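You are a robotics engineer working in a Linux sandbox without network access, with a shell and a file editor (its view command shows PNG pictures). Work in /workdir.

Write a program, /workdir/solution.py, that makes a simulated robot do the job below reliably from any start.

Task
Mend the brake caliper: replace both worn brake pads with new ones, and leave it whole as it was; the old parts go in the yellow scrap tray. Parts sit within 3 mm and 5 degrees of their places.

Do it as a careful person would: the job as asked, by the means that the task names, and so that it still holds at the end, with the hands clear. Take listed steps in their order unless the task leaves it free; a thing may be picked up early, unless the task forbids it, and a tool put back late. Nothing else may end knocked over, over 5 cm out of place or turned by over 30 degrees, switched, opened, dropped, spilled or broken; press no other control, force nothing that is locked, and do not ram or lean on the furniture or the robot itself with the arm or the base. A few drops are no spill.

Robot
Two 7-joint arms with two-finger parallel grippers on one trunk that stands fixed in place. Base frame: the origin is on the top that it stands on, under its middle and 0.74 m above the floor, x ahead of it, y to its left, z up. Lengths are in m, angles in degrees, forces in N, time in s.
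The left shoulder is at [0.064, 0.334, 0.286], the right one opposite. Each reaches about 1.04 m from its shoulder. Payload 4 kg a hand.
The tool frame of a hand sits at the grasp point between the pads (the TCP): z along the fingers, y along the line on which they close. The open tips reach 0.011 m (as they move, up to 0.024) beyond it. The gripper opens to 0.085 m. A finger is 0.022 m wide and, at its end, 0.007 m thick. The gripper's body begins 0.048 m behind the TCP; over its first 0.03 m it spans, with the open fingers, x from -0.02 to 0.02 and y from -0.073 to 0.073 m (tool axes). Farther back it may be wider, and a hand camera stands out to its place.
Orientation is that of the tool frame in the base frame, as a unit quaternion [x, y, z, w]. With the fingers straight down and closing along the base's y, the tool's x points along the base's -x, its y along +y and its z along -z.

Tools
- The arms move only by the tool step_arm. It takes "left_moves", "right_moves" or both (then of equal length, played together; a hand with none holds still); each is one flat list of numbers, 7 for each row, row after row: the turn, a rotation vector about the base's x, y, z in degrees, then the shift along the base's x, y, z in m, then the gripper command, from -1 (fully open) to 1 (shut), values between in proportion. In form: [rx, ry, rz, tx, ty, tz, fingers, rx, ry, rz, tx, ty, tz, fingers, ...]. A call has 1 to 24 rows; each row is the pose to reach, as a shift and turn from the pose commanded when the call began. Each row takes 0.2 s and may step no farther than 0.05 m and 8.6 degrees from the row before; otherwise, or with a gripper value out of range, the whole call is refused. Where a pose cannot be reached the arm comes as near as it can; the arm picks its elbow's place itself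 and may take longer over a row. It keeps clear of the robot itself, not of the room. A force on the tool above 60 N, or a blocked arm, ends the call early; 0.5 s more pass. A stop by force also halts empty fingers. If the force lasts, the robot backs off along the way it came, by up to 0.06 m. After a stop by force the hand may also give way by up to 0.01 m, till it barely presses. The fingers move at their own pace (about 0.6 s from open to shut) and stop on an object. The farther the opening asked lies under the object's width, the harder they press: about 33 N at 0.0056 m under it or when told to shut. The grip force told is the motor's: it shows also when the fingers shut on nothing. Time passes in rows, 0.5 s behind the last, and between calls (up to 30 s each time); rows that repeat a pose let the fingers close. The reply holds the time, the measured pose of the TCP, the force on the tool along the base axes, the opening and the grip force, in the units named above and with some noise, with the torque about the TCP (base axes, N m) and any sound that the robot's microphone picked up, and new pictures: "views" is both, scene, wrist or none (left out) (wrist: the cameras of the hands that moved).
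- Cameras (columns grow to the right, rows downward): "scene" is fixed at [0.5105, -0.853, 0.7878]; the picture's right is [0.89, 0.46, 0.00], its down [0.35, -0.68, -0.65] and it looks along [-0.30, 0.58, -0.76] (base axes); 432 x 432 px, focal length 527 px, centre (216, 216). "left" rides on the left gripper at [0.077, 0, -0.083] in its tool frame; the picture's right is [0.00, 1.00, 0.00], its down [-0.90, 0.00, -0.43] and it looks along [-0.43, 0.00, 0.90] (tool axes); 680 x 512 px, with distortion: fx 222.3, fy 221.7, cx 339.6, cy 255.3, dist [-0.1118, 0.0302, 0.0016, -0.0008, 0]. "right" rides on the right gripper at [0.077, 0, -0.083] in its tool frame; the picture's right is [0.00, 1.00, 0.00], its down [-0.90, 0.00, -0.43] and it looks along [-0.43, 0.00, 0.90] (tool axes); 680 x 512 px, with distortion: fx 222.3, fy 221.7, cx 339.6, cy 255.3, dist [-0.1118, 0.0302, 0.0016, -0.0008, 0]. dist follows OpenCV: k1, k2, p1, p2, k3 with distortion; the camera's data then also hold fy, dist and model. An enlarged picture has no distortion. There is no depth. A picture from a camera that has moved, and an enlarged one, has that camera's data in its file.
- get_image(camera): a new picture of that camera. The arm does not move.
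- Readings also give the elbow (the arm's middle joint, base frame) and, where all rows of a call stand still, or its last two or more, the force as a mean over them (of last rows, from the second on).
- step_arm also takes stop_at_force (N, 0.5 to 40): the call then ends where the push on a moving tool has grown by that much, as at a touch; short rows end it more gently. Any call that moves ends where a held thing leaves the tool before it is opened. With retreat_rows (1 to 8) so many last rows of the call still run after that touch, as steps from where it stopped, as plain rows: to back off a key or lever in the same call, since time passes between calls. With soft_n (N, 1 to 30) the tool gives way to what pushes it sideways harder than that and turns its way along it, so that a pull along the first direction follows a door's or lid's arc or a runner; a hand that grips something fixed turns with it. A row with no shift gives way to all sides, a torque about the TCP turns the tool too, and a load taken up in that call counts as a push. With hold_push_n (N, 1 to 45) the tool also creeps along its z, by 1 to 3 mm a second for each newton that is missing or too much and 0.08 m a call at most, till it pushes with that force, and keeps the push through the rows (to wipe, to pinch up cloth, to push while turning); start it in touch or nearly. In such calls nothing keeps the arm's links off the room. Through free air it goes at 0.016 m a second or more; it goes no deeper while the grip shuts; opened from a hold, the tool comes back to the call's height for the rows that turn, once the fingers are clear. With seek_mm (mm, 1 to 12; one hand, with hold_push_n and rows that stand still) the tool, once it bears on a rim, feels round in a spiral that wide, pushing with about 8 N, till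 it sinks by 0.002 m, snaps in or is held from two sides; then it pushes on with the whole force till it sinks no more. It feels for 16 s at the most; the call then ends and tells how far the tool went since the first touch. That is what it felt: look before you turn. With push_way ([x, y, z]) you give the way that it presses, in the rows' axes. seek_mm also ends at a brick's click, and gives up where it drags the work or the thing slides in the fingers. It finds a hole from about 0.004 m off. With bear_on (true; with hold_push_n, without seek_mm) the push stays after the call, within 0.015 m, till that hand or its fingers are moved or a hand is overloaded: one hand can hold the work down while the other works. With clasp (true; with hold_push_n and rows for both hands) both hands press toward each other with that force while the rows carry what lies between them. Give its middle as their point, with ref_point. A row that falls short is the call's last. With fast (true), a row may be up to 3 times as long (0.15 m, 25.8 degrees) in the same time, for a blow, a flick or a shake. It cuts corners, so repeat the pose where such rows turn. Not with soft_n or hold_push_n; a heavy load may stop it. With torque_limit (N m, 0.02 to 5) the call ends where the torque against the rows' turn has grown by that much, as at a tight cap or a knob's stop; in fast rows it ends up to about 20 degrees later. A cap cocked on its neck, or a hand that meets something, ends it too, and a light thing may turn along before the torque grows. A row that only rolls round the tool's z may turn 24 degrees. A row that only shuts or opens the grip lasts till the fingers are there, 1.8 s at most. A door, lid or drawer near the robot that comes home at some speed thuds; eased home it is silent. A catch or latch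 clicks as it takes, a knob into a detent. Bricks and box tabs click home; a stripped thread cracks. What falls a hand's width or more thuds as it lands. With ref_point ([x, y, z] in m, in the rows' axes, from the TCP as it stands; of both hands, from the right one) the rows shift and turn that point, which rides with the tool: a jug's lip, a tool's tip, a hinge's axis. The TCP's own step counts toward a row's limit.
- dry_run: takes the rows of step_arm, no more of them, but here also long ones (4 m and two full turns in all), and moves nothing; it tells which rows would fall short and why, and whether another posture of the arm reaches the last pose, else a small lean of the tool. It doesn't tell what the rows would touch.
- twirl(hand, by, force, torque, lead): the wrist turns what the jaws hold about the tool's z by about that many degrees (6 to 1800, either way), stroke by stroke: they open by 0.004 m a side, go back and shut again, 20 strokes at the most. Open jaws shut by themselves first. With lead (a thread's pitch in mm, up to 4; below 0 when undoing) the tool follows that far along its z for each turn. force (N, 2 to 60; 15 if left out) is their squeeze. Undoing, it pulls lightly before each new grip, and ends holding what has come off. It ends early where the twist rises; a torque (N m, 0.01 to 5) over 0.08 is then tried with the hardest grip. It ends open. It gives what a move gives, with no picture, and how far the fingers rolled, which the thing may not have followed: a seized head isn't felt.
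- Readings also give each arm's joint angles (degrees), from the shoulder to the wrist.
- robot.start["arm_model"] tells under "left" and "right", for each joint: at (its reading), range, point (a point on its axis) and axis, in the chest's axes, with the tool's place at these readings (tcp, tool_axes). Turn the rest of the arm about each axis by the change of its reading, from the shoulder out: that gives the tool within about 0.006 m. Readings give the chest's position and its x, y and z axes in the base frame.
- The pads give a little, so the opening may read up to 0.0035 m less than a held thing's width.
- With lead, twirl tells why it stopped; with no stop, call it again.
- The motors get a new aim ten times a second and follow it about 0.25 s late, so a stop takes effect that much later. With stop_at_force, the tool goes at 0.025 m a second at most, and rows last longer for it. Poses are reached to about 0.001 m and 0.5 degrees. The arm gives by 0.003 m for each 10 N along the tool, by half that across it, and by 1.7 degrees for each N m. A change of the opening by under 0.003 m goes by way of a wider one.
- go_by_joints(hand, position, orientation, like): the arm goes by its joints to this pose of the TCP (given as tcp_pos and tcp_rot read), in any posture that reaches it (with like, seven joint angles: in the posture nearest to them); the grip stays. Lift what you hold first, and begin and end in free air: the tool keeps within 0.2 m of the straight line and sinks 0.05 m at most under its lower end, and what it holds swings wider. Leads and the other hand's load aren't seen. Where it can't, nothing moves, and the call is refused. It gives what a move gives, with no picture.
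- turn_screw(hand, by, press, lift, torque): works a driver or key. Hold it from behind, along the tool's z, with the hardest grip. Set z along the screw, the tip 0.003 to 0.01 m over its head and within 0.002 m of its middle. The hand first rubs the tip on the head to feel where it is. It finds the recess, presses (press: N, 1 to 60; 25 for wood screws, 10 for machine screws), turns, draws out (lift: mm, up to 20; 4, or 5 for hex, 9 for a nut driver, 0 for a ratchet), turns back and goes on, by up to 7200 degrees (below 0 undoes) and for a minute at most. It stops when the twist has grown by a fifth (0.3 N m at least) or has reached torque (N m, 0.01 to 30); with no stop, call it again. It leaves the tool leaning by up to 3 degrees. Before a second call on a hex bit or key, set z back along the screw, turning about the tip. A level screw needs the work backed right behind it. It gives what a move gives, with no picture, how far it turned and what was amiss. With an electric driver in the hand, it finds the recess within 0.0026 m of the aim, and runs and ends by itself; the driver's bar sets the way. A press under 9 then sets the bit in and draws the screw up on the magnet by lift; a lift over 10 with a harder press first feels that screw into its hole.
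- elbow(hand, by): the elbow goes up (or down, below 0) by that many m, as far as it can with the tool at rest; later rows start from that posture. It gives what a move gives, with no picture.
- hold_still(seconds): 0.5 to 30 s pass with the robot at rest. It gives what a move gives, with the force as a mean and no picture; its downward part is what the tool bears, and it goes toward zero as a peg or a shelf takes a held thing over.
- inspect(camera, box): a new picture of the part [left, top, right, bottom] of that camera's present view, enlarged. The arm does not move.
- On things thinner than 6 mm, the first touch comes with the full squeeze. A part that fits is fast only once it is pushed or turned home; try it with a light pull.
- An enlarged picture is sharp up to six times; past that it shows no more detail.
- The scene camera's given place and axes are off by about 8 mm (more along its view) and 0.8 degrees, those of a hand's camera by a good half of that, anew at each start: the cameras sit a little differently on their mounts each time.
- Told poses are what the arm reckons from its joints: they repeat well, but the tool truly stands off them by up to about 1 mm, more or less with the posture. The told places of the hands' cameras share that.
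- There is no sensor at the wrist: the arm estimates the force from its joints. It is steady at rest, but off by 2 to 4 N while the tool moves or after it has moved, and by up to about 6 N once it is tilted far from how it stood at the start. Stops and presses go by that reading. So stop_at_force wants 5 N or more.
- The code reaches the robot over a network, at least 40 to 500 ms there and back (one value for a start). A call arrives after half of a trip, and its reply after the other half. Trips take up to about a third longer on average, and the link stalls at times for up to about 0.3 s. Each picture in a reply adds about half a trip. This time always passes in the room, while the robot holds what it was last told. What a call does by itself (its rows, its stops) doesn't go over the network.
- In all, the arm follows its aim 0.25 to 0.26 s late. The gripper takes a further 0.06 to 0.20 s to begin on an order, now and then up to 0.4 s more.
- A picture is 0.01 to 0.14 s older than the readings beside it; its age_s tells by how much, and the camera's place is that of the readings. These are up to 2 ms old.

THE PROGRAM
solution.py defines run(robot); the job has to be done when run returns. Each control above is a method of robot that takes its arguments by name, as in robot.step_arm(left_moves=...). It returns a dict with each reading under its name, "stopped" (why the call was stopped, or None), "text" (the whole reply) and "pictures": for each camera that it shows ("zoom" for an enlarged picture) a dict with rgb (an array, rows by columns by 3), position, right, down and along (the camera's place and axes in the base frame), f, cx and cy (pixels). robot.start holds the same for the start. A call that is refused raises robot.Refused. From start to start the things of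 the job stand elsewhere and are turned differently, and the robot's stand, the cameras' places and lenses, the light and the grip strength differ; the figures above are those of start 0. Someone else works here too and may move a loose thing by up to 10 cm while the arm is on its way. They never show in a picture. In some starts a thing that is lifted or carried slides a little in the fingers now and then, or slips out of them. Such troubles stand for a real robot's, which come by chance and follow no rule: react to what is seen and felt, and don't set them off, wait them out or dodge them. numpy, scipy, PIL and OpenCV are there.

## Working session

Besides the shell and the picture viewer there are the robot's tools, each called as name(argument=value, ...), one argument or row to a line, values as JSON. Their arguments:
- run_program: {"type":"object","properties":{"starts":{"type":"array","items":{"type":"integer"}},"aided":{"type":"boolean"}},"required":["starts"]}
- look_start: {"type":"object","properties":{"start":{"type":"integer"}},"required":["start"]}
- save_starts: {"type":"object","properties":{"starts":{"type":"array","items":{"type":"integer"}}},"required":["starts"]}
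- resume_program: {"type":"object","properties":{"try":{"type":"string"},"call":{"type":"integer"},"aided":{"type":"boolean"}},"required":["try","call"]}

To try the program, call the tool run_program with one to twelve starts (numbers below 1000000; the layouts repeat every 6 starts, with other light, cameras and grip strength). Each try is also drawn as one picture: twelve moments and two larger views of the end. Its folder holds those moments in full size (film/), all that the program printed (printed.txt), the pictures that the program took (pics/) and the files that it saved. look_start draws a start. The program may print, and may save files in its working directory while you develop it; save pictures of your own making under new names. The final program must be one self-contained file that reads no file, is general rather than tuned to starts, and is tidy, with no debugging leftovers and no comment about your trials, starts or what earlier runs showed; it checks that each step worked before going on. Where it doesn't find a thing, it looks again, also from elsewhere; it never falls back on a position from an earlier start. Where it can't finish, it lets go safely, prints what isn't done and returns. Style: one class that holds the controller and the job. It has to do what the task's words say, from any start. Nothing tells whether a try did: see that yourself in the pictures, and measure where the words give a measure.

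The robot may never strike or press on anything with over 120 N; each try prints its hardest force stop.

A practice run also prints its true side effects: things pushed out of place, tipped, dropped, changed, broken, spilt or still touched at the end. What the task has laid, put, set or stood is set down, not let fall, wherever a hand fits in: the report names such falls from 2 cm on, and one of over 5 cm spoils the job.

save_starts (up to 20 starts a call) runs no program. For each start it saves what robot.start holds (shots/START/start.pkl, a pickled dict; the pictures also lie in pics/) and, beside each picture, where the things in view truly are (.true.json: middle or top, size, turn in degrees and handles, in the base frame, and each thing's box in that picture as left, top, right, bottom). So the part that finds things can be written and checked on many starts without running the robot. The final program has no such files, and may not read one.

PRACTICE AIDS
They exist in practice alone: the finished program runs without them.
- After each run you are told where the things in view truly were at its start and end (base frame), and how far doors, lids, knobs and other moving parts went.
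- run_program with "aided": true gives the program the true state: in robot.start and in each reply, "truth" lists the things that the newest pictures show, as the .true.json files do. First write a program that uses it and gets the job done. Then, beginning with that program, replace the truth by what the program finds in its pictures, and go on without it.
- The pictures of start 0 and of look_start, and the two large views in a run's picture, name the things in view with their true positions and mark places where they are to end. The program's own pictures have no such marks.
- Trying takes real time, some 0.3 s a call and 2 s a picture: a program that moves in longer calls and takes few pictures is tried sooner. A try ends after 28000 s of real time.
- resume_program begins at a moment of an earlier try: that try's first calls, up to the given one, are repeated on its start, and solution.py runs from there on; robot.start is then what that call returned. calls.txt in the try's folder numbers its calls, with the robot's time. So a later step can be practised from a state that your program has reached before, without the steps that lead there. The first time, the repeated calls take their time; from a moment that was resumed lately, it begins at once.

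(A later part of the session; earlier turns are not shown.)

```bash
cd /workdir; python3 -c "
import json,pickle
for s in range(7,18):
    seen={}
    for c in ['scene','left','right']:
        for t in json.load(open(f'shots/{s}/pics/000_{c}.true.json'))['things']:
            t.pop('box',None)
            seen[json.dumps(t)]=t
    d=pickle.load(open(f'shots/{s}/start.pkl','rb'))
    print('start',s,d['left_tcp_pos'],d['right_tcp_pos'],d['chest position'],d['pictures']['scene']['position'],d['pictures']['scene']['f'],d['pictures']['left']['f'], d['arm_model']['left']['point'][0], d['arm_model']['right']['point'][0])
    for t in sorted(seen.values(),key=lambda t:t['name']):
        if 'size' not in t or t['name'] in('brake caliper',) or 'worn' in t['name']: print('   ',t)
"
python3 -c "
import pickle,numpy as np
from PIL import Image
ims=[pickle.load(open(f'/workdir/shots/{s}/start.pkl','rb'))['pictures']['scene']['rgb'] for s in range(6,18)]
Image.fromarray(np.vstack([np.hstack(ims[i*4:i*4+4]) for i in range(3)])).save('/workdir/tmp/a.png')
"
```

```text
start 7 [0.4117, 0.6295, 0.3446] [0.3762, 0.0019, 0.3448] [-0.0, 0.0, 0.2857] [-0.2269  1.0254  1.1028] 593.5 222.3 [0.06, 0.33, -0.1283] [0.06, -0.33, -0.1283]
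    {'name': 'brake caliper', 'centre': [0.201, 0.264, 0.056], 'size': [0.16, 0.12, 0.112], 'yaw': -98.0, 'tilt': 0, 'foot_top_z': [0.0, 0.112]}
    {'name': 'teal t-shirt', 'centre': [0.515, 0.892, 0.038], 'corners': [[0.577, 0.979, 0.047], [0.383, 0.935, 0.015], [0.432, 0.777, 0.006], [0.642, 0.86, 0.018]], 'top_z': 0.098, 'own_corners': [[0.387, 0.941, 0.006], [0.457, 0.784, 0.006], [0.534, 0.811, 0.018], [0.478, 0.945, 0.005]], 'lies_open': 0.13, 'neck': [0.558, 0.81, 0.008]}
    {'name': 'teal t-shirt', 'centre': [0.263, 0.882, 0.04], 'corners': [[0.285, 1.01, 0.023], [0.149, 0.82, 0.071], [0.294, 0.757, 0.02], [0.377, 0.893, 0.019]], 'top_z': 0.096, 'own_corners': [[0.328, 0.902, 0.006], [0.316, 0.912, 0.006], [0.348, 0.877, 0.005], [0.299, 0.997, 0.044]], 'lies_open': 0.12, 'neck': [0.215, 0.914, 0.08]}
start 8 [0.4368, 0.527, 0.3317] [0.3764, 0.0031, 0.3668] [-0.0, 0.0001, 0.2859] [-0.6761 -0.3101  0.8243] 547.0 222.3 [0.06, 0.33, -0.1283] [0.06, -0.33, -0.1283]
    {'name': 'brake caliper', 'centre': [0.207, 0.28, 0.056], 'size': [0.16, 0.12, 0.112], 'yaw': -66.0, 'tilt': 0, 'foot_top_z': [0.0, 0.112]}
start 9 [0.4192, 0.467, 0.3421] [0.3742, 0.0399, 0.3261] [-0.0002, -0.0001, 0.2857] [0.8595 0.406  0.7498] 489.6 222.3 [0.06, 0.33, -0.1283] [0.06, -0.33, -0.1283]
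    {'name': 'brake caliper', 'centre': [0.32, 0.211, 0.056], 'size': [0.16, 0.12, 0.112], 'yaw': 169.0, 'tilt': 0, 'foot_top_z': [0.0, 0.112]}
start 10 [0.4584, -0.0356, 0.3848] [0.3942, -0.4547, 0.3529] [0.0001, -0.0001, 0.2857] [ 1.3898 -1.5087  1.42  ] 593.5 222.3 [0.06, 0.33, -0.1283] [0.06, -0.33, -0.1283]
    {'name': 'brake caliper', 'centre': [0.208, -0.311, 0.056], 'size': [0.16, 0.12, 0.112], 'yaw': 83.0, 'tilt': 0, 'foot_top_z': [0.0, 0.112]}
start 11 [0.4115, 0.6136, 0.3193] [0.3743, 0.0346, 0.2834] [0.0001, -0.0001, 0.2858] [-0.0853 -0.3495  0.7779] 418.5 222.3 [0.06, 0.33, -0.1283] [0.06, -0.33, -0.1283]
    {'name': 'brake caliper', 'centre': [0.204, 0.25, 0.056], 'size': [0.16, 0.12, 0.112], 'yaw': -98.0, 'tilt': 0, 'foot_top_z': [0.0, 0.112]}
    {'name': 'teal t-shirt', 'centre': [0.515, 0.892, 0.038], 'corners': [[0.577, 0.979, 0.047], [0.383, 0.935, 0.015], [0.432, 0.777, 0.006], [0.642, 0.86, 0.018]], 'top_z': 0.098, 'own_corners': [[0.387, 0.941, 0.006], [0.457, 0.784, 0.006], [0.534, 0.811, 0.018], [0.478, 0.945, 0.005]], 'lies_open': 0.13, 'neck': [0.558, 0.81, 0.008]}
    {'name': 'teal t-shirt', 'centre': [0.263, 0.882, 0.04], 'corners': [[0.285, 1.01, 0.023], [0.149, 0.82, 0.071], [0.294, 0.757, 0.02], [0.377, 0.893, 0.019]], 'top_z': 0.096, 'own_corners': [[0.328, 0.902, 0.006], [0.316, 0.912, 0.006], [0.348, 0.877, 0.005], [0.299, 0.997, 0.044]], 'lies_open': 0.12, 'neck': [0.215, 0.914, 0.08]}
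start 12 [0.4548, -0.0677, 0.369] [0.3753, -0.4577, 0.3734] [-0.0001, 0.0001, 0.2859] [ 0.4389 -0.761   0.8909] 524.6 222.3 [0.06, 0.33, -0.1283] [0.06, -0.33, -0.1283]
    {'name': 'brake caliper', 'centre': [0.228, -0.302, 0.056], 'size': [0.16, 0.12, 0.112], 'yaw': 95.0, 'tilt': 0, 'foot_top_z': [0.0, 0.112]}
start 13 [0.4912, 0.5378, 0.2761] [0.3754, 0.0227, 0.3497] [-0.0001, -0.0001, 0.2857] [-0.0303  0.8305  0.7638] 382.4 222.3 [0.06, 0.33, -0.1283] [0.06, -0.33, -0.1283]
    {'name': 'brake caliper', 'centre': [0.201, 0.264, 0.056], 'size': [0.16, 0.12, 0.112], 'yaw': -98.0, 'tilt': 0, 'foot_top_z': [0.0, 0.112]}
    {'name': 'teal t-shirt', 'centre': [0.515, 0.892, 0.038], 'corners': [[0.577, 0.979, 0.047], [0.383, 0.935, 0.015], [0.432, 0.777, 0.006], [0.642, 0.86, 0.018]], 'top_z': 0.098, 'own_corners': [[0.387, 0.941, 0.006], [0.457, 0.784, 0.006], [0.534, 0.811, 0.018], [0.478, 0.945, 0.005]], 'lies_open': 0.13, 'neck': [0.558, 0.81, 0.008]}
start 14 [0.4083, 0.5209, 0.2773] [0.4527, 0.0813, 0.2888] [-0.0, -0.0001, 0.2857] [-0.0224  0.9091  0.7303] 487.0 222.3 [0.06, 0.33, -0.1283] [0.06, -0.33, -0.1283]
    {'name': 'brake caliper', 'centre': [0.207, 0.28, 0.056], 'size': [0.16, 0.12, 0.112], 'yaw': -66.0, 'tilt': 0, 'foot_top_z': [0.0, 0.112]}
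start 15 [0.3814, 0.5556, 0.3712] [0.3734, 0.0458, 0.3259] [0.0002, -0.0001, 0.2858] [0.8723 0.5424 0.6992] 420.0 222.3 [0.06, 0.33, -0.1283] [0.06, -0.33, -0.1283]
    {'name': 'brake caliper', 'centre': [0.32, 0.211, 0.056], 'size': [0.16, 0.12, 0.112], 'yaw': 169.0, 'tilt': 0, 'foot_top_z': [0.0, 0.112]}
start 16 [0.5362, -0.0865, 0.2919] [0.4527, -0.5498, 0.2815] [-0.0, -0.0001, 0.2858] [-0.102  -0.0284  0.7938] 194.8 222.3 [0.06, 0.33, -0.1283] [0.06, -0.33, -0.1283]
    {'name': 'brake caliper', 'centre': [0.208, -0.311, 0.056], 'size': [0.16, 0.12, 0.112], 'yaw': 83.0, 'tilt': 0, 'foot_top_z': [0.0, 0.112]}
start 17 [0.442, 0.4657, 0.381] [0.3761, 0.0016, 0.28] [-0.0001, 0.0001, 0.2857] [-0.1041  0.8569  0.6817] 425.3 222.3 [0.06, 0.33, -0.1283] [0.06, -0.33, -0.1283]
    {'name': 'brake caliper', 'centre': [0.204, 0.25, 0.056], 'size': [0.16, 0.12, 0.112], 'yaw': -98.0, 'tilt': 0, 'foot_top_z': [0.0, 0.112]}
```

View /workdir/tmp/a.png

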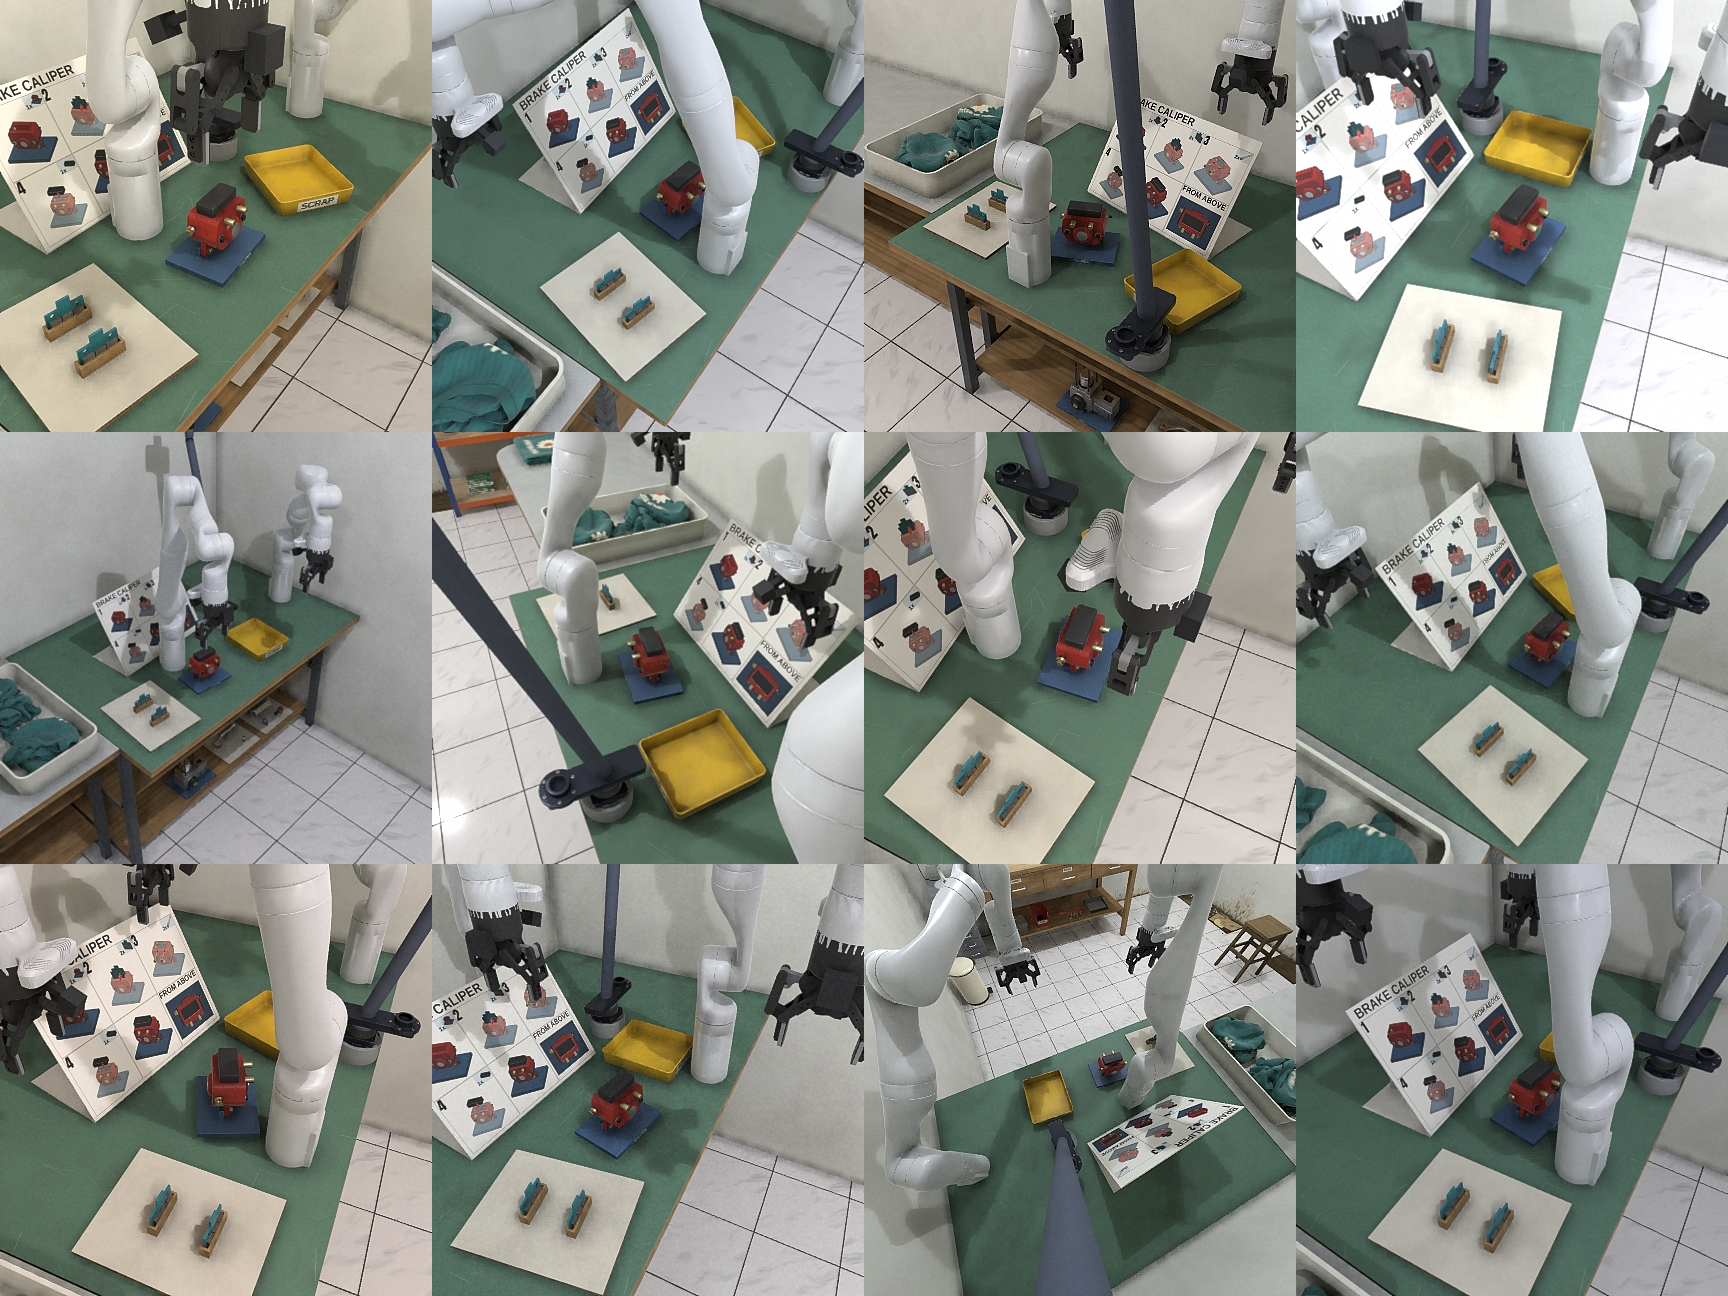

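```bash
cd /workdir; cat > solution.py <<'EOF'
import numpy as np, os, pickle, time
def run(robot):
    print(os.getcwd(), dir(robot))
    print(robot.start.get('truth'))
    for cam, box in [('right',[310,190,680,410]),('right',[320,200,450,280]),('right',[420,0,620,150]),('left',[340,0,440,100]),('scene',[240,80,432,290]),('scene',[170,170,260,270])]:
        t=time.time()
        r=robot.inspect(camera=cam, box=box)
        p=r['pictures']['zoom']
        print(time.time()-t, r['text'], {k:(v if k!='rgb' else v.shape) for k,v in p.items()})
    print(r.keys())
    r=robot.step_arm(right_moves=[0,0,0,0,0.04,0.02,-1, 0,0,0,-0.01,0.08,0.04,-1, 0,0,0,-0.02,0.12,0.05,-1, 0,0,0,-0.02,0.16,0.05,-1,  0,8,0,-0.02,0.17,0.05,-1, 0,16,0,-0.02,0.17,0.05,-1], views='wrist')
    print(r['text'])
    print({k:v for k,v in r.items() if k not in('pictures','text')})
    r=robot.dry_run(right_moves=[0,0,0,0,0.2,0,-1,0,0,0,0,0.9,0,-1])
    print(r)
    r=robot.step_arm(right_moves=[0,-8,0,0.04,0,0,-1, 0,-16,0,0.08,0,0,-1, 0,-24,0,0.1,0,0,-1,0,-32,0,0.1,0,0,-1,0,-40,0,0.1,0,0,-1,0,-48,0,0.1,0,0,-1], views='wrist')
    r=robot.inspect(camera='right', box=[140,0,540,300])
EOF
```

```text
(no output)
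```

run_program(
  starts=[1],
  aided=true,
)

```text
start 1: the program ran to its end; ended at 8 s after 10 calls; force stops 0; side effects: none; picture: runs/003_start1/film.png
truly, at the start (base frame, m): brake caliper middle [0.201, 0.264, 0.056], turned -98.0 degrees; new brake pad middle [0.114, 0.557, 0.039], turned -103.0 degrees; new brake pad middle [0.201, 0.537, 0.039], turned -103.0 degrees; pad pin middle [0.193, 0.286, 0.098], turned -98.0 degrees; pad pin middle [0.187, 0.245, 0.098], turned -98.0 degrees; dust cover middle [0.201, 0.264, 0.116], turned -98.0 degrees; yellow scrap tray top [0.232, 0.002, 0.004], turned -119.0 degrees; brake caliper leaflet middle [0.483, 0.207, 0.133], turned -89.0 degrees; yellow scrap tray middle [0.232, 0.002, 0.02], turned -119.0 degrees
truly, at the end (base frame, m): brake caliper middle [0.201, 0.264, 0.056], turned -98.0 degrees; new brake pad middle [0.114, 0.557, 0.039], turned -103.0 degrees; new brake pad middle [0.201, 0.537, 0.039], turned -103.0 degrees; pad pin middle [0.193, 0.286, 0.098], turned -98.0 degrees; pad pin middle [0.187, 0.245, 0.098], turned -98.0 degrees; dust cover middle [0.201, 0.264, 0.116], turned -98.0 degrees; yellow scrap tray top [0.232, 0.002, 0.004], turned -119.0 degrees; brake caliper leaflet middle [0.483, 0.207, 0.133], turned -89.0 degrees
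_z': [0.009, 0.069]}, {'name': 'pad pin', 'centre': [0.193, 0.286, 0.098], 'size': [0.012, 0.012, 0.072], 'yaw': -98.0, 'tilt': 90, 'foot_top_z': [0.091, 0.104]}, {'name': 'pad pin', 'centre': [0.187, 0.245, 0.098], 'size': [0.012, 0.012, 0.072], 'yaw': -98.0, 'tilt': 90, 'foot_top_z': [0.091, 0.104]}, {'name': 'dust cover', 'centre': [0.201, 0.264, 0.116], 'size': [0.079, 0.036, 0.02], 'yaw': -98.0, 'tilt': 0, 'foot_top_z': [0.106, 0.126]}, {'name': 'yellow scrap tray', 'top': [0.232, 0.002, 0.004], 'size': [0.154, 0.184], 'yaw': -119.0}, {'name': 'brake caliper leaflet', 'centre': [0.483, 0.207, 0.133], 'size': [0.42, 0.193, 0.265], 'yaw': -89.0, 'tilt': 0, 'foot_top_z': [0.0, 0.265]}, {'name': 'yellow scrap tray', 'centre': [0.232, 0.002, 0.02], 'size': [0.17, 0.2, 0.04], 'yaw': -119.0, 'tilt': 0, 'foot_top_z': [0.0, 0.04]}]}
{'stopped': None, 'text': 'right hand would fall short: row 1, 2 (row 1: joint 6 at its end (1 is at the shoulder); short by 0.198 m and 0.0 degrees; no clear posture reaches the last pose from here)', 'right hand would fall short': 'row 1, 2 (row 1: joint 6 at its end (1 is at the shoulder); short by 0.198 m and 0.0 degrees; no clear posture reaches the last pose from here)', 'truth': [{'name': 'brake caliper', 'centre': [0.201, 0.264, 0.056], 'size': [0.16, 0.12, 0.112], 'yaw': -98.0, 'tilt': 0, 'foot_top_z': [0.0, 0.112]}, {'name': 'new brake pad', 'centre': [0.114, 0.557, 0.039], 'size': [0.065, 0.009, 0.06], 'yaw': -103.0, 'tilt': 1, 'foot_top_z': [0.009, 0.069]}, {'name': 'new brake pad', 'centre': [0.201, 0.537, 0.039], 'size': [0.065, 0.009, 0.06], 'yaw': -103.0, 'tilt': 1, 'foot_top_z': [0.009, 0.069]}, {'name': 'pad pin', 'centre': [0.193, 0.286, 0.098], 'size': [0.012, 0.012, 0.072], 'yaw': -98.0, 'tilt': 90, 'foot_top_z': [0.091, 0.104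]}, {'name': 'pad pin', 'centre': [0.187, 0.245, 0.098], 'size': [0.012, 0.012, 0.072], 'yaw': -98.0, 'tilt': 90, 'foot_top_z': [0.091, 0.104]}, {'name': 'dust cover', 'centre': [0.201, 0.264, 0.116], 'size': [0.079, 0.036, 0.02], 'yaw': -98.0, 'tilt': 0, 'foot_top_z': [0.106, 0.126]}, {'name': 'yellow scrap tray', 'top': [0.232, 0.002, 0.004], 'size': [0.154, 0.184], 'yaw': -119.0}, {'name': 'brake caliper leaflet', 'centre': [0.483, 0.207, 0.133], 'size': [0.42, 0.193, 0.265], 'yaw': -89.0, 'tilt': 0, 'foot_top_z': [0.0, 0.265]}, {'name': 'yellow scrap tray', 'centre': [0.232, 0.002, 0.02], 'size': [0.17, 0.2, 0.04], 'yaw': -119.0, 'tilt': 0, 'foot_top_z': [0.0, 0.04]}], 'pictures': {}}
```

```bash
cd /workdir; ls -R runs/003_start1; cat runs/003_start1/calls.txt; cut -c1-1500 runs/003_start1/printed.txt
```

```text
runs/003_start1:
calls.txt
film
film.png
pics
printed.txt
solution.py

runs/003_start1/film:
00_0s.png
01_0s.png
02_0s.png
03_5s.png
04_5s.png
05_5s.png
06_5s.png
07_5s.png
08_5s.png
09_8s.png
10_8s.png
11_8s.png

runs/003_start1/pics:
000_left.json
000_left.png
000_right.json
000_right.png
000_scene.json
000_scene.png
001_zoom.json
001_zoom.png
002_zoom.json
002_zoom.png
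003_zoom.json
003_zoom.png
004_zoom.json
004_zoom.png
005_zoom.json
005_zoom.png
006_zoom.json
006_zoom.png
007_right.json
007_right.png
010_right.json
010_right.png
011_zoom.json
011_zoom.png
1 0.2 s inspect
2 0.6 s inspect
3 1.1 s inspect
4 1.6 s inspect
5 2.0 s inspect
6 2.5 s inspect
7 4.7 s step_arm
8 5.1 s dry_run
9 7.3 s step_arm
10 7.7 s inspect
/workdir/runs/003_start1 ['Refused', '__class__', '__delattr__', '__dict__', '__dir__', '__doc__', '__eq__', '__firstlineno__', '__format__', '__ge__', '__getattr__', '__getattribute__', '__getstate__', '__gt__', '__hash__', '__init__', '__init_subclass__', '__le__', '__lt__', '__module__', '__ne__', '__new__', '__reduce__', '__reduce_ex__', '__repr__', '__setattr__', '__sizeof__', '__static_attributes__', '__str__', '__subclasshook__', '__weakref__', '_answer', '_n', 'start']
[{'name': 'brake caliper', 'centre': [0.201, 0.264, 0.056], 'size': [0.16, 0.12, 0.112], 'yaw': -98.0, 'tilt': 0, 'foot_top_z': [0.0, 0.112]}, {'name': 'new brake pad', 'centre': [0.114, 0.557, 0.039], 'size': [0.065, 0.009, 0.06], 'yaw': -103.0, 'tilt': 1, 'foot_top_z': [0.009, 0.069]}, {'name': 'new brake pad', 'centre': [0.201, 0.537, 0.039], 'size': [0.065, 0.009, 0.06], 'yaw': -103.0, 'tilt': 1, 'foot_top_z': [0.009, 0.069]}, {'name': 'pad pin', 'centre': [0.193, 0.286, 0.098], 'size': [0.012, 0.012, 0.072], 'yaw': -98.0, 'tilt': 90, 'foot_top_z': [0.091, 0.104]}, {'name': 'pad pin', 'centre': [0.187, 0.245, 0.098], 'size': [0.012, 0.012, 0.072], 'yaw': -98.0, 'tilt': 90, 'foot_top_z': [0.091, 0.104]}, {'name': 'dust cover', 'centre': [0.201, 0.264, 0.116], 'size': [0.079, 0.036, 0.02], 'yaw': -98.0, 'tilt': 0, 'foot_top_z': [0.106, 0.126]}, {'name': 'yellow scrap tray', 'top': [0.232, 0.002, 0.004], 'size': [0.154, 0.184], 'yaw': -119.0}, {'name':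 'brake caliper leaflet', 'centre': [0.483, 0.207, 0.133], 'size': [0.42, 0.193, 0.265], 'yaw': -89.0, 'tilt': 0, 'foot_top_z': [0.0, 0.265]}, {'name': 'yellow scrap tray', 'centre': [0.232, 0.002, 0.02], 'size': [0.17, 0.2, 0.04], 'yaw': -119.0, 'tilt': 0, 'foot_top_z': [0.0, 0.04]}]
1.3938181400299072 1.70 times; it has an f, cx and cy of its own {'position': array([0.2985, 0.0281, 0.4028]), 'right': array([ 1.6e-03,  1.0e+00, -5.0e-04]), 'down': array([ 0.9028, -0.0013,  0.4302]), 'along': array([ 0.4302, -0.0011, -0.9028]), 'f': 377.4, 'cx': 52.6, 'cy': 173.6, 'age_s': 0.036, 'rgb': (513, 680, 3)}
1.12174391746521 5.06 times; it has an f, cx and cy of its own {'position': array([0.2984, 0.0282, 0.4028]), 'right': array([ 1.5e-03,  1.0e+00, -5.0e-04]), 'down': array([ 0.9028, -0.0012,  0.43  ]), 'along': array([ 0.43  , -0.001 , -0.9028]), 'f': 1125.9, 'cx': 100.0, 'cy': 338.1, 'age_s': 0.02, 'rgb': (513, 680, 3)}
1.2014949321746826 2.89 times; it has an f, cx and cy of its own {'position': array([0.2984, 0.0282, 0.4029]), 'right': array([ 1.5e-03,  1.0e+00, -4.0e-04]), 'down': array([ 0.9028, -0.0012,  0.43  ]), 'along': array([ 0.43  , -0.001 , -0.9028]), 'f': 642.6, 'cx': -233.3, 'cy': 831.6, 'age_s': 0.025, 'rgb': (513, 680, 3)}
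0.9655213356018066 4.18 times; it has an f, cx and cy of its own {'position': array([0.3359, 0.4707, 0.4624]), 'right': array([ 1.5e-03,  1.0e+00, -4.0e-04]), 'down': array([ 0.9029, -0.0012,  0.4297]), 'along': array([ 4.297e-01, -9.000e-04, -9.029e-01]), 'f': 929.2, 'cx': 102.7, 'cy': 1202.7, 'age_s': 0.038, 'rgb': (513, 680, 3)}
0.7287726402282715 2.06 times; it has an f, cx and cy of its own {'position': array([-0.1002, -0.2846,  0.8011]), 'right': array([ 0.8774, -0.4797,  0.    ]), 'down': array([-0.3596, -0.6578, -0.6618]), 'along': array([ 0.3175,  0.5807, -0.7497]), 'f': 820.0, 'cx': -12.3, 'cy': 279.8, 'age_s': 0.073, 'rgb': (432, 432, 3)}
0.8604469299316406 4.32 times; it has an f, cx and cy of its own {'position': array([-0.1002, -0.2846,  0.8011]), 'right': array([ 0.8774, -0.4797,  0.    ]), 'down': array([-0.3596, -0.6578, -0.6618]), 'along': array([ 0.3175,  0.5807, -0.7497]), 'f': 1722.1, 'cx': 220.3, 'cy': 198.7, 'age_s': 0.114, 'rgb': (432, 432, 3)}
dict_keys(['stopped', 'text', '4.32 times; it has an f, cx and cy of its own', 'truth', 'pictures'])
time_s: 4.7
left_tcp_pos: [0.4142, 0.4707, 0.3791]
left_tcp_rot: [0.0, 1.0, 0.0, 0.0]
left_wrist_force: [1.6, 0.1, -0.4]
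left_ft_torque: [-0.16, 0.18, 0.15]
left_finger_gap: 0.0853
left_finger_force: 0.1
left_joint angles: [9.1, 9.8, 38.2, 84.2, -6.0, 88.1, -151.1]
left_elbow: [0.1362, 0.3251, 0.7]
right_tcp_pos: [0.3543, 0.1947, 0.3703]
right_tcp_rot: [-0.001, 0.999, 0.003, -0.045]
right_wrist_force: [-0.5, 0.0, -0.2]
right_ft_torque: [0.05, -0.13, -0.08]
right_finger_gap: 0.0853
right_finger_force: 0.1
right_joint angles: [57.9, 51.2, -2.3, 14.6, -3.1, 116.5, 119.3]
right_elbow: [0.2389, -0.0547, 0.5501]
right hand out of reach, approached as far as the arm can: row 5 (row 5: joint 6 at its end (1 is at the shoulder); short by 0.004 m and 3.0 degrees)
right joints allow a turn about the tool's z of: [300.0, -60.0]
chest position: [-0.0, -0.0, 0.2858]
chest axes: [[1.0, 0.0, 0.0], [0.0, 1.0, 0.0], [0.0, 0.0, 1.0]]
{'stopped': None, 'time_s': 4.7, 'left_tcp_pos': [0.4142, 0.4707, 0.3791], 'left_tcp_rot': [0.0, 1.0, 0.0, 0.0], 'left_wrist_force': [1.6, 0.1, -0.4], 'left_ft_torque': [-0.16, 0.18, 0.15], 'left_finger_gap': 0.0853, 'left_finger_force': 0.1, 'left_joint angles': [9.1, 9.8, 38.2, 84.2, -6.0, 88.1, -151.1], 'left_elbow': [0.1362, 0.3251, 0.7], 'right_tcp_pos': [0.3543, 0.1947, 0.3703], 'right_tcp_rot': [-0.001, 0.999, 0.003, -0.045], 'right_wrist_force': [-0.5, 0.0, -0.2], 'right_ft_torque': [0.05, -0.13, -0.08], 'right_finger_gap': 0.0853, 'right_finger_force': 0.1, 'right_joint angles': [57.9, 51.2, -2.3, 14.6, -3.1, 116.5, 119.3], 'right_elbow': [0.2389, -0.0547, 0.5501], 'right hand out of reach, approached as far as the arm can': 'row 5 (row 5: joint 6 at its end (1 is at the shoulder); short by 0.004 m and 3.0 degrees)', "right joints allow a turn about the tool's z of": [300.0, -60.0], 'chest position': [-0.0, -0.0, 0.2858], 'chest axes': [[1.0, 0.0, 0.0], [0.0, 1.0, 0.0],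 [0.0, 0.0, 1.0]], 'truth': [{'name': 'brake caliper', 'centre': [0.201, 0.264, 0.056], 'size': [0.16, 0.12, 0.112], 'yaw': -98.0, 'tilt': 0, 'foot_top_z': [0.0, 0.112]}, {'name': 'new brake pad', 'centre': [0.114, 0.557, 0.039], 'size': [0.065, 0.009, 0.06], 'yaw': -103.0, 'tilt': 1, 'foot_top_z': [0.009, 0.069]}, {'name': 'new brake pad', 'centre': [0.201, 0.537, 0.039], 'size': [0.065, 0.009, 0.06], 'yaw': -103.0, 'tilt': 1, 'foot_top_z': [0.009, 0.069]}, {'name': 'pad pin', 'centre': [0.193, 0.286,
{'stopped': None, 'text': 'right hand would fall short: row 1, 2 (row 1: joint 6 at its end (1 is at the shoulder); short by 0.198 m and 0.0 degrees; no clear posture reaches the last pose from here)', 'right hand would fall short': 'row 1, 2 (row 1: joint 6 at its end (1 is at the shoulder); short by 0.198 m and 0.0 degrees; no clear posture reaches the last pose from here)', 'truth': [{'name': 'brake caliper', 'centre': [0.201, 0.264, 0.056], 'size': [0.16, 0.12, 0.112], 'yaw': -98.0, 'tilt': 0, 'foot_top_z': [0.0, 0.112]}, {'name': 'new brake pad', 'centre': [0.114, 0.557, 0.039], 'size': [0.065, 0.009, 0.06], 'yaw': -103.0, 'tilt': 1, 'foot_top_z': [0.009, 0.069]}, {'name': 'new brake pad', 'centre': [0.201, 0.537, 0.039], 'size': [0.065, 0.009, 0.06], 'yaw': -103.0, 'tilt': 1, 'foot_top_z': [0.009, 0.069]}, {'name': 'pad pin', 'centre': [0.193, 0.286, 0.098], 'size': [0.012, 0.012, 0.072], 'yaw': -98.0, 'tilt': 90, 'foot_top_z': [0.091, 0.104]}, {'name': 'pad pin', 'centre': [0.187, 0.245, 0.098], 'size': [0.012, 0.012, 0.072], 'yaw': -98.0, 'tilt': 90, 'foot_top_z': [0.091, 0.104]}, {'name': 'dust cover', 'centre': [0.201, 0.264, 0.116], 'size': [0.079, 0.036, 0.02], 'yaw': -98.0, 'tilt': 0, 'foot_top_z': [0.106, 0.126]}, {'name': 'yellow scrap tray', 'top': [0.232,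 0.002, 0.004], 'size': [0.154, 0.184], 'yaw': -119.0}, {'name': 'brake caliper leaflet', 'centre': [0.483, 0.207, 0.133], 'size': [0.42, 0.193, 0.265], 'yaw': -89.0, 'tilt': 0, 'foot_top_z': [0.0, 0.265]}, {
```

```bash
cd /workdir; cat > mont.py <<'EOF'
import sys
from PIL import Image, ImageDraw
import os
def mont(files, out='/workdir/tmp/m.png', cols=3, w=680, h=513):
    rows=(len(files)+cols-1)//cols
    M=Image.new('RGB',(w*min(cols,len(files)),h*rows))
    for i,f in enumerate(files):
        rot=0
        if f.endswith(':r'): f=f[:-2]; rot=180
        im=Image.open(f).convert('RGB')
        if rot: im=im.rotate(180)
        s=min(w/im.width,h/im.height)
        if abs(s-1)>0.01: im=im.resize((int(im.width*s),int(im.height*s)),Image.LANCZOS)
        ImageDraw.Draw(im).text((4,4),os.path.basename(f),fill=(255,0,255))
        M.paste(im,((i%cols)*w,(i//cols)*h))
    M.save(out)
if __name__=='__main__':
    a=sys.argv[1:]; cols=3; w=680
    while a[0].startswith('-'):
        if a[0]=='-c': cols=int(a[1])
        if a[0]=='-w': w=int(a[1])
        a=a[2:]
    mont(a,cols=cols,w=w,h=int(w*513/680))
EOF
P=runs/003_start1/pics; python3 mont.py $P/001_zoom.png:r $P/002_zoom.png:r $P/003_zoom.png $P/004_zoom.png $P/006_zoom.png $P/011_zoom.png:r
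```

```text
(no output)
```

View /workdir/tmp/m.png

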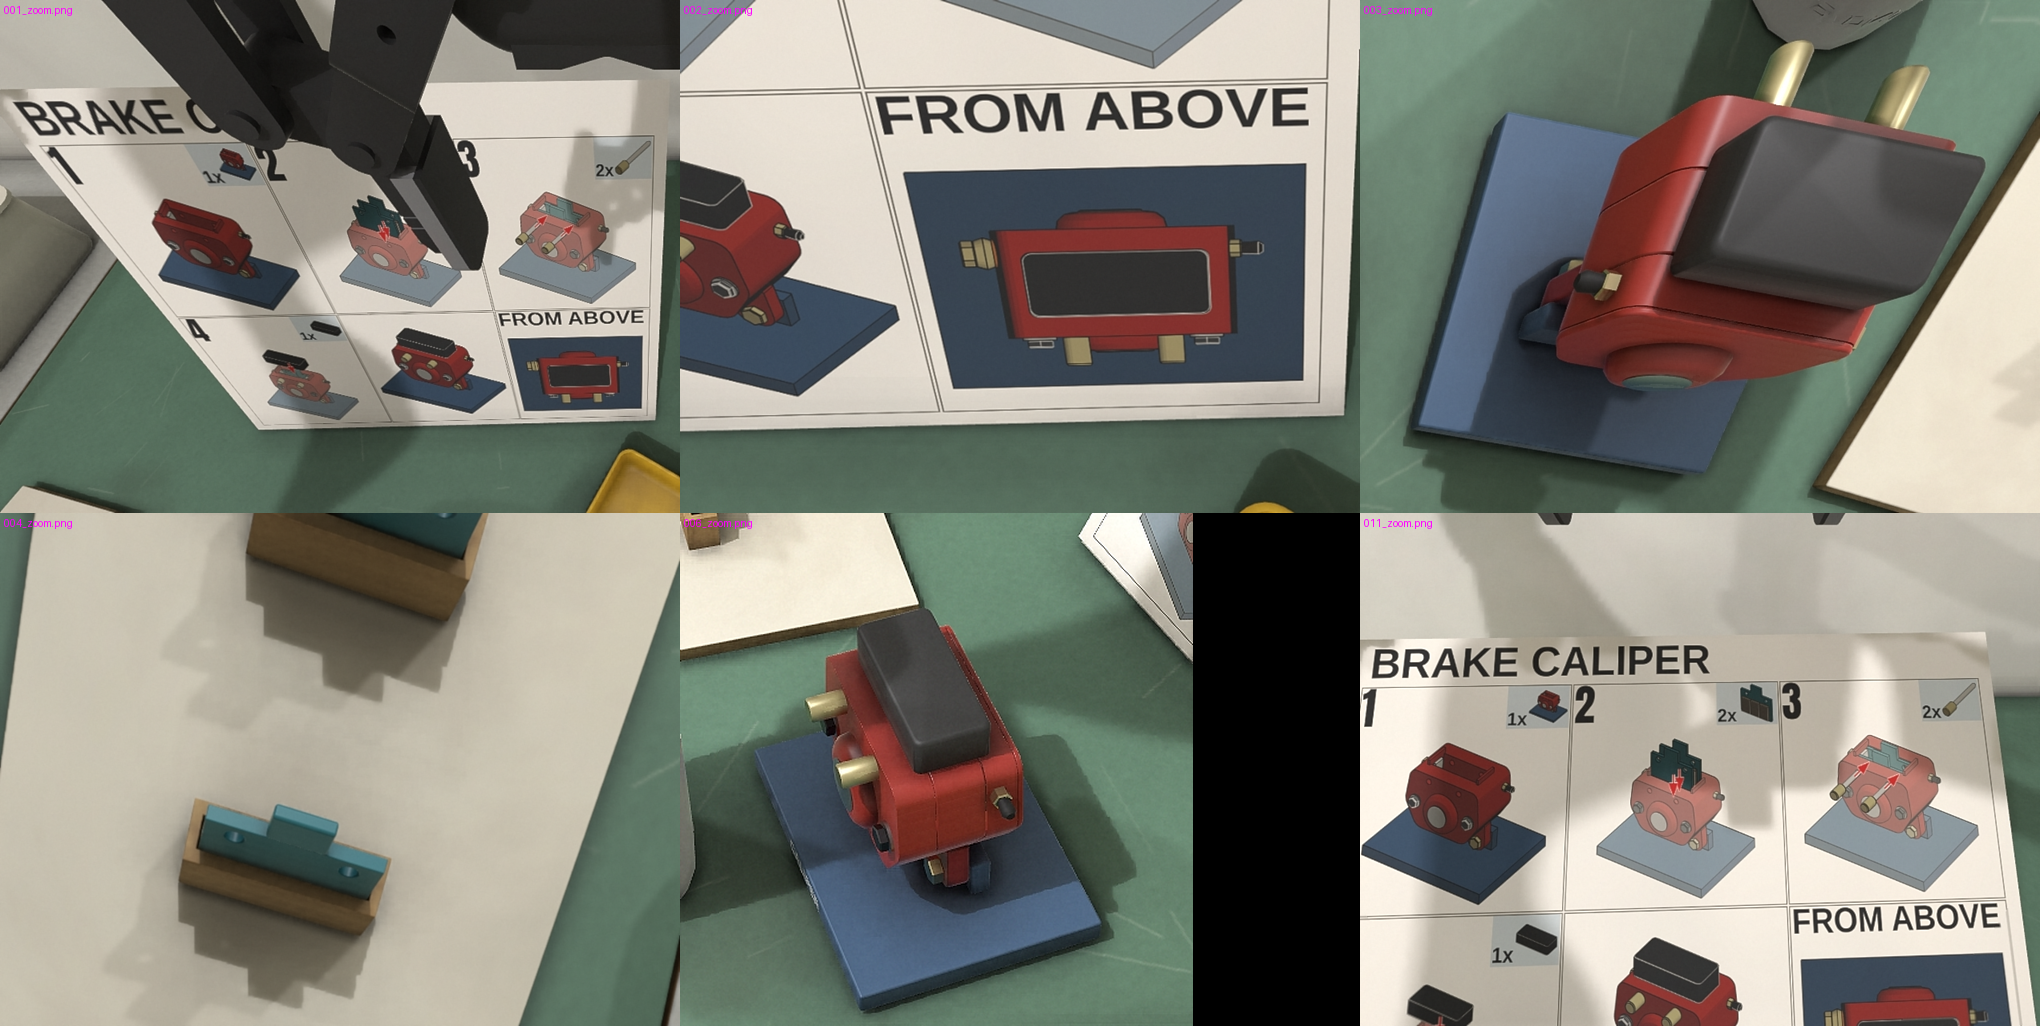

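```bash
cd /workdir; cat > xlib.py <<'EOF'
import numpy as np, pickle, cv2, os
from scipy.spatial.transform import Rotation as Rot
def Rz(d): return Rot.from_euler('z',d,degrees=True).as_matrix()
def Ry(d): return Rot.from_euler('y',d,degrees=True).as_matrix()
def Rx(d): return Rot.from_euler('x',d,degrees=True).as_matrix()
DOWN=np.diag([-1.,1,-1])
def tip(gap): return 0.011+np.sqrt(0.0575**2-(gap/2-0.0057)**2)-0.044
def gcmd(gap): return float(np.clip(1-2*gap/0.085,-1,1))
def project(p,X):
    X=np.atleast_2d(X)-p['position']
    x=X@p['right'];y=X@p['down'];z=X@p['along']
    x=x/z;y=y/z
    if 'dist' in p:
        k1,k2,p1,p2,k3=p['dist'];r=x*x+y*y;s=1+k1*r+k2*r*r+k3*r**3
        x,y=x*s+2*p1*x*y+p2*(r+2*x*x),y*s+p1*(r+2*y*y)+2*p2*x*y
    return np.c_[p['f']*x+p['cx'],p.get('fy',p['f'])*y+p['cy']]
class X:
    def __init__(s,robot):
        s.r=robot; s.last=robot.start; s.truth={}; s.n=0
        if 'left_tcp_pos' not in s.last: s.last=robot.hold_still(seconds=0.5)
        s.g={h:(1 if s.last[h+'_finger_force']>5 else gcmd(s.last[h+'_finger_gap'])) for h in('left','right')}
        s.T=robot.start.get('truth',[])
        s.cmd={h:s.pose(h) for h in s.g}
    def things(s,name): return [t for t in s.T if t['name']==name and 'centre' in t]
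    def pose(s,h): return np.array(s.last[h+'_tcp_pos']),Rot.from_quat(s.last[h+'_tcp_rot']).as_matrix()
    def note(s,r,h,tag=''):
        s.last=r
        extra={k:v for k,v in r.items() if not k.startswith(('left_','right_','chest')) and k not in('text','pictures','truth','time_s','stopped') and 'joints allow' not in k}
        print(f"{tag} t={r['time_s']} {h} p={r[h+'_tcp_pos']} F={r[h+'_wrist_force']} T={r[h+'_ft_torque']} gap={r[h+'_finger_gap']} gf={r[h+'_finger_force']} q={[round(a) for a in r[h+'_joint angles']]}",r['stopped'] or '',extra or '')
    def move(s,h,p=None,R=None,gap=None,step=0.04,astep=8,tag='',hold=0,**kw):
        if gap is not None: s.g[h]=gcmd(gap)
        p=s.cmd[h][0] if p is None else np.array(p,float); R=s.cmd[h][1] if R is None else R
        while True:
            p0,R0=s.cmd[h]
            d=p-p0; w=Rot.from_matrix(R@R0.T).as_rotvec(degrees=True)
            n=int(max(1,np.ceil(np.linalg.norm(d)/step),np.ceil(np.linalg.norm(w)/astep)))
            m=min(n,24-hold); rows=[]
            for i in list(range(1,m+1))+[m]*hold: rows+=[*(w*i/n),*(d*i/n),s.g[h]]
            r=s.r.step_arm(**{h+'_moves':[float(v) for v in rows]},**kw)
            s.note(r,h,tag)
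            s.cmd[h]=(p0+d*m/n,Rot.from_rotvec(w*m/n,degrees=True).as_matrix()@R0)
            if r['stopped'] or any('out of reach' in k for k in r) or 'soft_n' in kw or 'hold_push_n' in kw:
                s.cmd[h]=s.pose(h); return r
            if m==n: return r
    def joints(s,h,p,R,like=None):
        kw={} if like is None else {'like':[float(v) for v in like]}
        r=s.r.go_by_joints(hand=h,position=[float(v) for v in p],orientation=[float(v) for v in Rot.from_matrix(R).as_quat()],**kw)
        s.note(r,h,'joints'); s.cmd[h]=s.pose(h)
    def save(s,r,cam,key,name):
        p=r['pictures'][key]
        if 'truth' in r: s.T=r['truth']
        d=dict(pic=p,cam=cam,truth=r.get('truth'),state={k:v for k,v in s.last.items() if k not in('pictures','text','truth')})
        os.makedirs('d',exist_ok=True)
        fn=f'd/{s.n:02d}_{name}'; s.n+=1
        pickle.dump(d,open(fn+'.pkl','wb')); cv2.imwrite(fn+'.png',p['rgb'][...,::-1]); return p
    def img(s,cam,name='w'): return s.save(s.r.get_image(camera=cam),cam,cam,name)
    def campose(s,h):
        p0=s.r.start['pictures'].get(h) if h=='scene' else None
        if p0 is not None: return p0
        p,R=s.pose(h)
        return dict(position=p+R@[0.077,0,-0.083],right=R@[0,1,0],down=R@[-.9026,0,-.4305],along=R@[-.4305,0,.9026],f=222.3,fy=221.7,cx=339.6,cy=255.3,dist=[-0.1118,0.0302,0.0016,-0.0008,0])
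    def zoom(s,cam,P,k=4,name='z'):
        u,v=project(s.campose(cam),P)[0]
        W,H=(432,432) if cam=='scene' else (680,512)
        w,h=W/k/2,H/k/2
        u=np.clip(u,w,W-w);v=np.clip(v,h,H-h)
        return s.save(s.r.inspect(camera=cam,box=[int(u-w),int(v-h),int(u+w),int(v+h)]),cam,'zoom',name)
    def show(s,*names):
        for t in s.T:
            if not names or any(n in t['name'] for n in names): print('    ',{k:v for k,v in t.items() if k!='box'})
EOF
cat > solution.py <<'EOF'
import sys; sys.path.insert(0,'/workdir')
from xlib import *
def run(robot):
    x=X(robot); h='left'
    c=x.things('brake caliper')[0]; C=np.array([*c['centre'][:2],0]); Rc=Rz(c['yaw'])
    L=lambda *v: C+Rc@np.array(v)
    R=Rc@Rz(180)@DOWN
    x.move('right',[0.35,-0.3,0.42])
    x.move(h,L(0,0,0.22),R)
    x.img(h); x.zoom(h,L(0,0,0.09),3)
    x.move(h,L(0,0,0.16),R,gap=0.055)
    x.zoom(h,L(0,0,0.11),3)
    x.move(h,L(0,0,0.133),R,step=0.01,stop_at_force=8)
    x.move(h,gap=0,tag='grip')
    x.zoom(h,L(0,0,0.11),3)
    for z in (0.135,0.137,0.139,0.141,0.145,0.15,0.16):
        x.move(h,L(0,0,z),step=0.005,tag='lift',hold=2)
    x.move(h,L(0,0,0.18))
    x.img(h); x.show('cover','worn','pin','caliper')
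    x.move(h,L(-0.13,-0.0,0.18))
    x.move(h,L(-0.18,-0.07,0.18))
    x.move(h,L(-0.18,-0.07,0.045))
    x.move(h,L(-0.18,-0.07,0.02),step=0.004,stop_at_force=6,tag='down')
    x.move(h,gap=0.06)
    x.move(h,L(-0.18,-0.07,0.18))
    x.move(h,L(-0.077,0,0.16),gap=0.085)
    x.img(h); x.show('cover','worn','pin','caliper')
    x.zoom(h,L(0,0,0.11),2.5)
    for a in (0,45,90,-90,-45):
        x.move(h,L(0,0,0.15),Rz(a)@R)
        x.zoom(h,L(0,0,0.105),2.7)
    x.zoom('scene',L(0,0,0.08),5)
EOF
```

```text
(no output)
```

run_program(
  starts=[3],
  aided=true,
)

```text
start 3: the program ran to its end; ended at 63 s after 39 calls; force stops 0; side effects: none; picture: runs/004_start3/film.png
truly, at the start (base frame, m): brake caliper middle [0.32, 0.211, 0.056], turned 169.0 degrees; new brake pad middle [0.559, 0.261, 0.039], turned -171.0 degrees; new brake pad middle [0.572, 0.172, 0.039], turned -171.0 degrees; pad pin middle [0.344, 0.218, 0.098], turned 169.0 degrees; pad pin middle [0.302, 0.226, 0.098], turned 169.0 degrees; dust cover middle [0.32, 0.211, 0.116], turned 169.0 degrees; yellow scrap tray top [0.064, 0.166, 0.004], turned 178.0 degrees; brake caliper leaflet middle [0.319, -0.088, 0.133], turned 174.0 degrees; brake pad board middle [0.567, 0.209, 0.016], turned -171.0 degrees; yellow scrap tray middle [0.064, 0.166, 0.02], turned 178.0 degrees
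truly, at the end (base frame, m): brake caliper middle [0.32, 0.211, 0.056], turned 169.0 degrees; new brake pad middle [0.563, 0.264, 0.039], turned -172.0 degrees; new brake pad middle [0.575, 0.175, 0.039], turned -172.0 degrees; pad pin middle [0.344, 0.218, 0.098], turned 169.0 degrees; pad pin middle [0.302, 0.226, 0.098], turned 169.0 degrees; dust cover middle [0.481, 0.197, 0.019], turned 162.0 degrees; worn brake pad middle [0.319, 0.203, 0.09], turned 169.0 degrees; worn brake pad middle [0.322, 0.22, 0.09], turned -11.0 degrees; yellow scrap tray top [0.064, 0.166, 0.004], turned 178.0 degrees; brake pad board middle [0.57, 0.212, 0.016], turned -172.0 degrees; yellow scrap tray middle [0.064, 0.166, 0.02], turned 178.0 degrees; brake caliper leaflet middle [0.319, -0.088, 0.133], turned 174.0 degrees
 line, as far along as the tool got {'stopped in row 11 (left hand)': "the force on the tool changed by as much as was asked; the commanded pose now lies on the row's line, as far along as the tool got"}
 t=42.1 left p=[0.5098, 0.246, 0.0466] F=[-1.3, 0.1, -0.3] T=[-0.13, -0.32, -0.06] gap=0.0601 gf=0.1 q=[50, 59, 68, 105, -62, 64, -126]  
 t=43.9 left p=[0.5098, 0.2454, 0.1806] F=[-1.7, 0.5, -0.9] T=[-0.04, -0.32, -0.16] gap=0.0601 gf=0.1 q=[54, 48, 79, 97, -48, 77, -135]  
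 t=45.7 left p=[0.3949, 0.1959, 0.1596] F=[-1.7, 0.0, -0.6] T=[0.12, -0.27, -0.07] gap=0.0851 gf=0.1 q=[76, 44, 87, 117, -48, 69, -137]  
     {'name': 'brake caliper', 'centre': [0.32, 0.211, 0.056], 'size': [0.16, 0.12, 0.112], 'yaw': 169.0, 'tilt': 0, 'foot_top_z': [0.0, 0.112]}
     {'name': 'pad pin', 'centre': [0.344, 0.218, 0.098], 'size': [0.012, 0.012, 0.072], 'yaw': 169.0, 'tilt': 90, 'foot_top_z': [0.091, 0.104]}
     {'name': 'pad pin', 'centre': [0.302, 0.226, 0.098], 'size': [0.012, 0.012, 0.072], 'yaw': 169.0, 'tilt': 90, 'foot_top_z': [0.091, 0.104]}
     {'name': 'dust cover', 'centre': [0.481, 0.197, 0.019], 'size': [0.079, 0.036, 0.02], 'yaw': 162.0, 'tilt': 0, 'foot_top_z': [0.009, 0.029]}
     {'name': 'worn brake pad', 'centre': [0.319, 0.203, 0.09], 'size': [0.065, 0.005, 0.06], 'yaw': 169.0, 'tilt': 0, 'foot_top_z': [0.06, 0.12]}
     {'name': 'worn brake pad', 'centre': [0.322, 0.22, 0.09], 'size': [0.065, 0.005, 0.06], 'yaw': -11.0, 'tilt': 0, 'foot_top_z': [0.06, 0.12]}
     {'name': 'brake caliper leaflet', 'centre': [0.319, -0.088, 0.133], 'size': [0.42, 0.193, 0.265], 'yaw': 174.0, 'tilt': 0, 'foot_top_z': [0.0, 0.265]}
 t=48.1 left p=[0.3191, 0.2113, 0.1493] F=[-1.8, -0.3, -0.3] T=[0.15, -0.39, -0.11] gap=0.0851 gf=0.2 q=[87, 39, 95, 130, -46, 63, -134]  
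 t=50.6 left p=[0.3196, 0.2106, 0.1502] F=[-0.8, 0.3, -0.4] T=[-0.14, -0.19, -0.08] gap=0.0851 gf=0.0 q=[85, 52, 105, 130, -52, 76, -169]  
 t=53.0 left p=[0.319, 0.2122, 0.1497] F=[-0.7, -0.7, -1.4] T=[0.03, -0.23, -0.03] gap=0.0851 gf=0.0 q=[68, 85, 133, 130, -56, 118, -175]  {'left hand out of reach, approached as far as the arm can': 'row 5 (row 5: joint 6, 7 at its end (1 is at the shoulder); short by 0.002 m and 4.0 degrees)'}
 t=58.8 left p=[0.3201, 0.2106, 0.1497] F=[-2.5, 0.5, -1.2] T=[-0.05, -0.52, -0.23] gap=0.0851 gf=0.1 q=[86, 47, 101, 130, -50, 71, -37]  
 t=61.4 left p=[0.3204, 0.2111, 0.15] F=[-0.5, -1.5, -1.3] T=[0.27, -0.22, -0.09] gap=0.0851 gf=0.0 q=[84, 58, 109, 130, -54, 82, -75]
```

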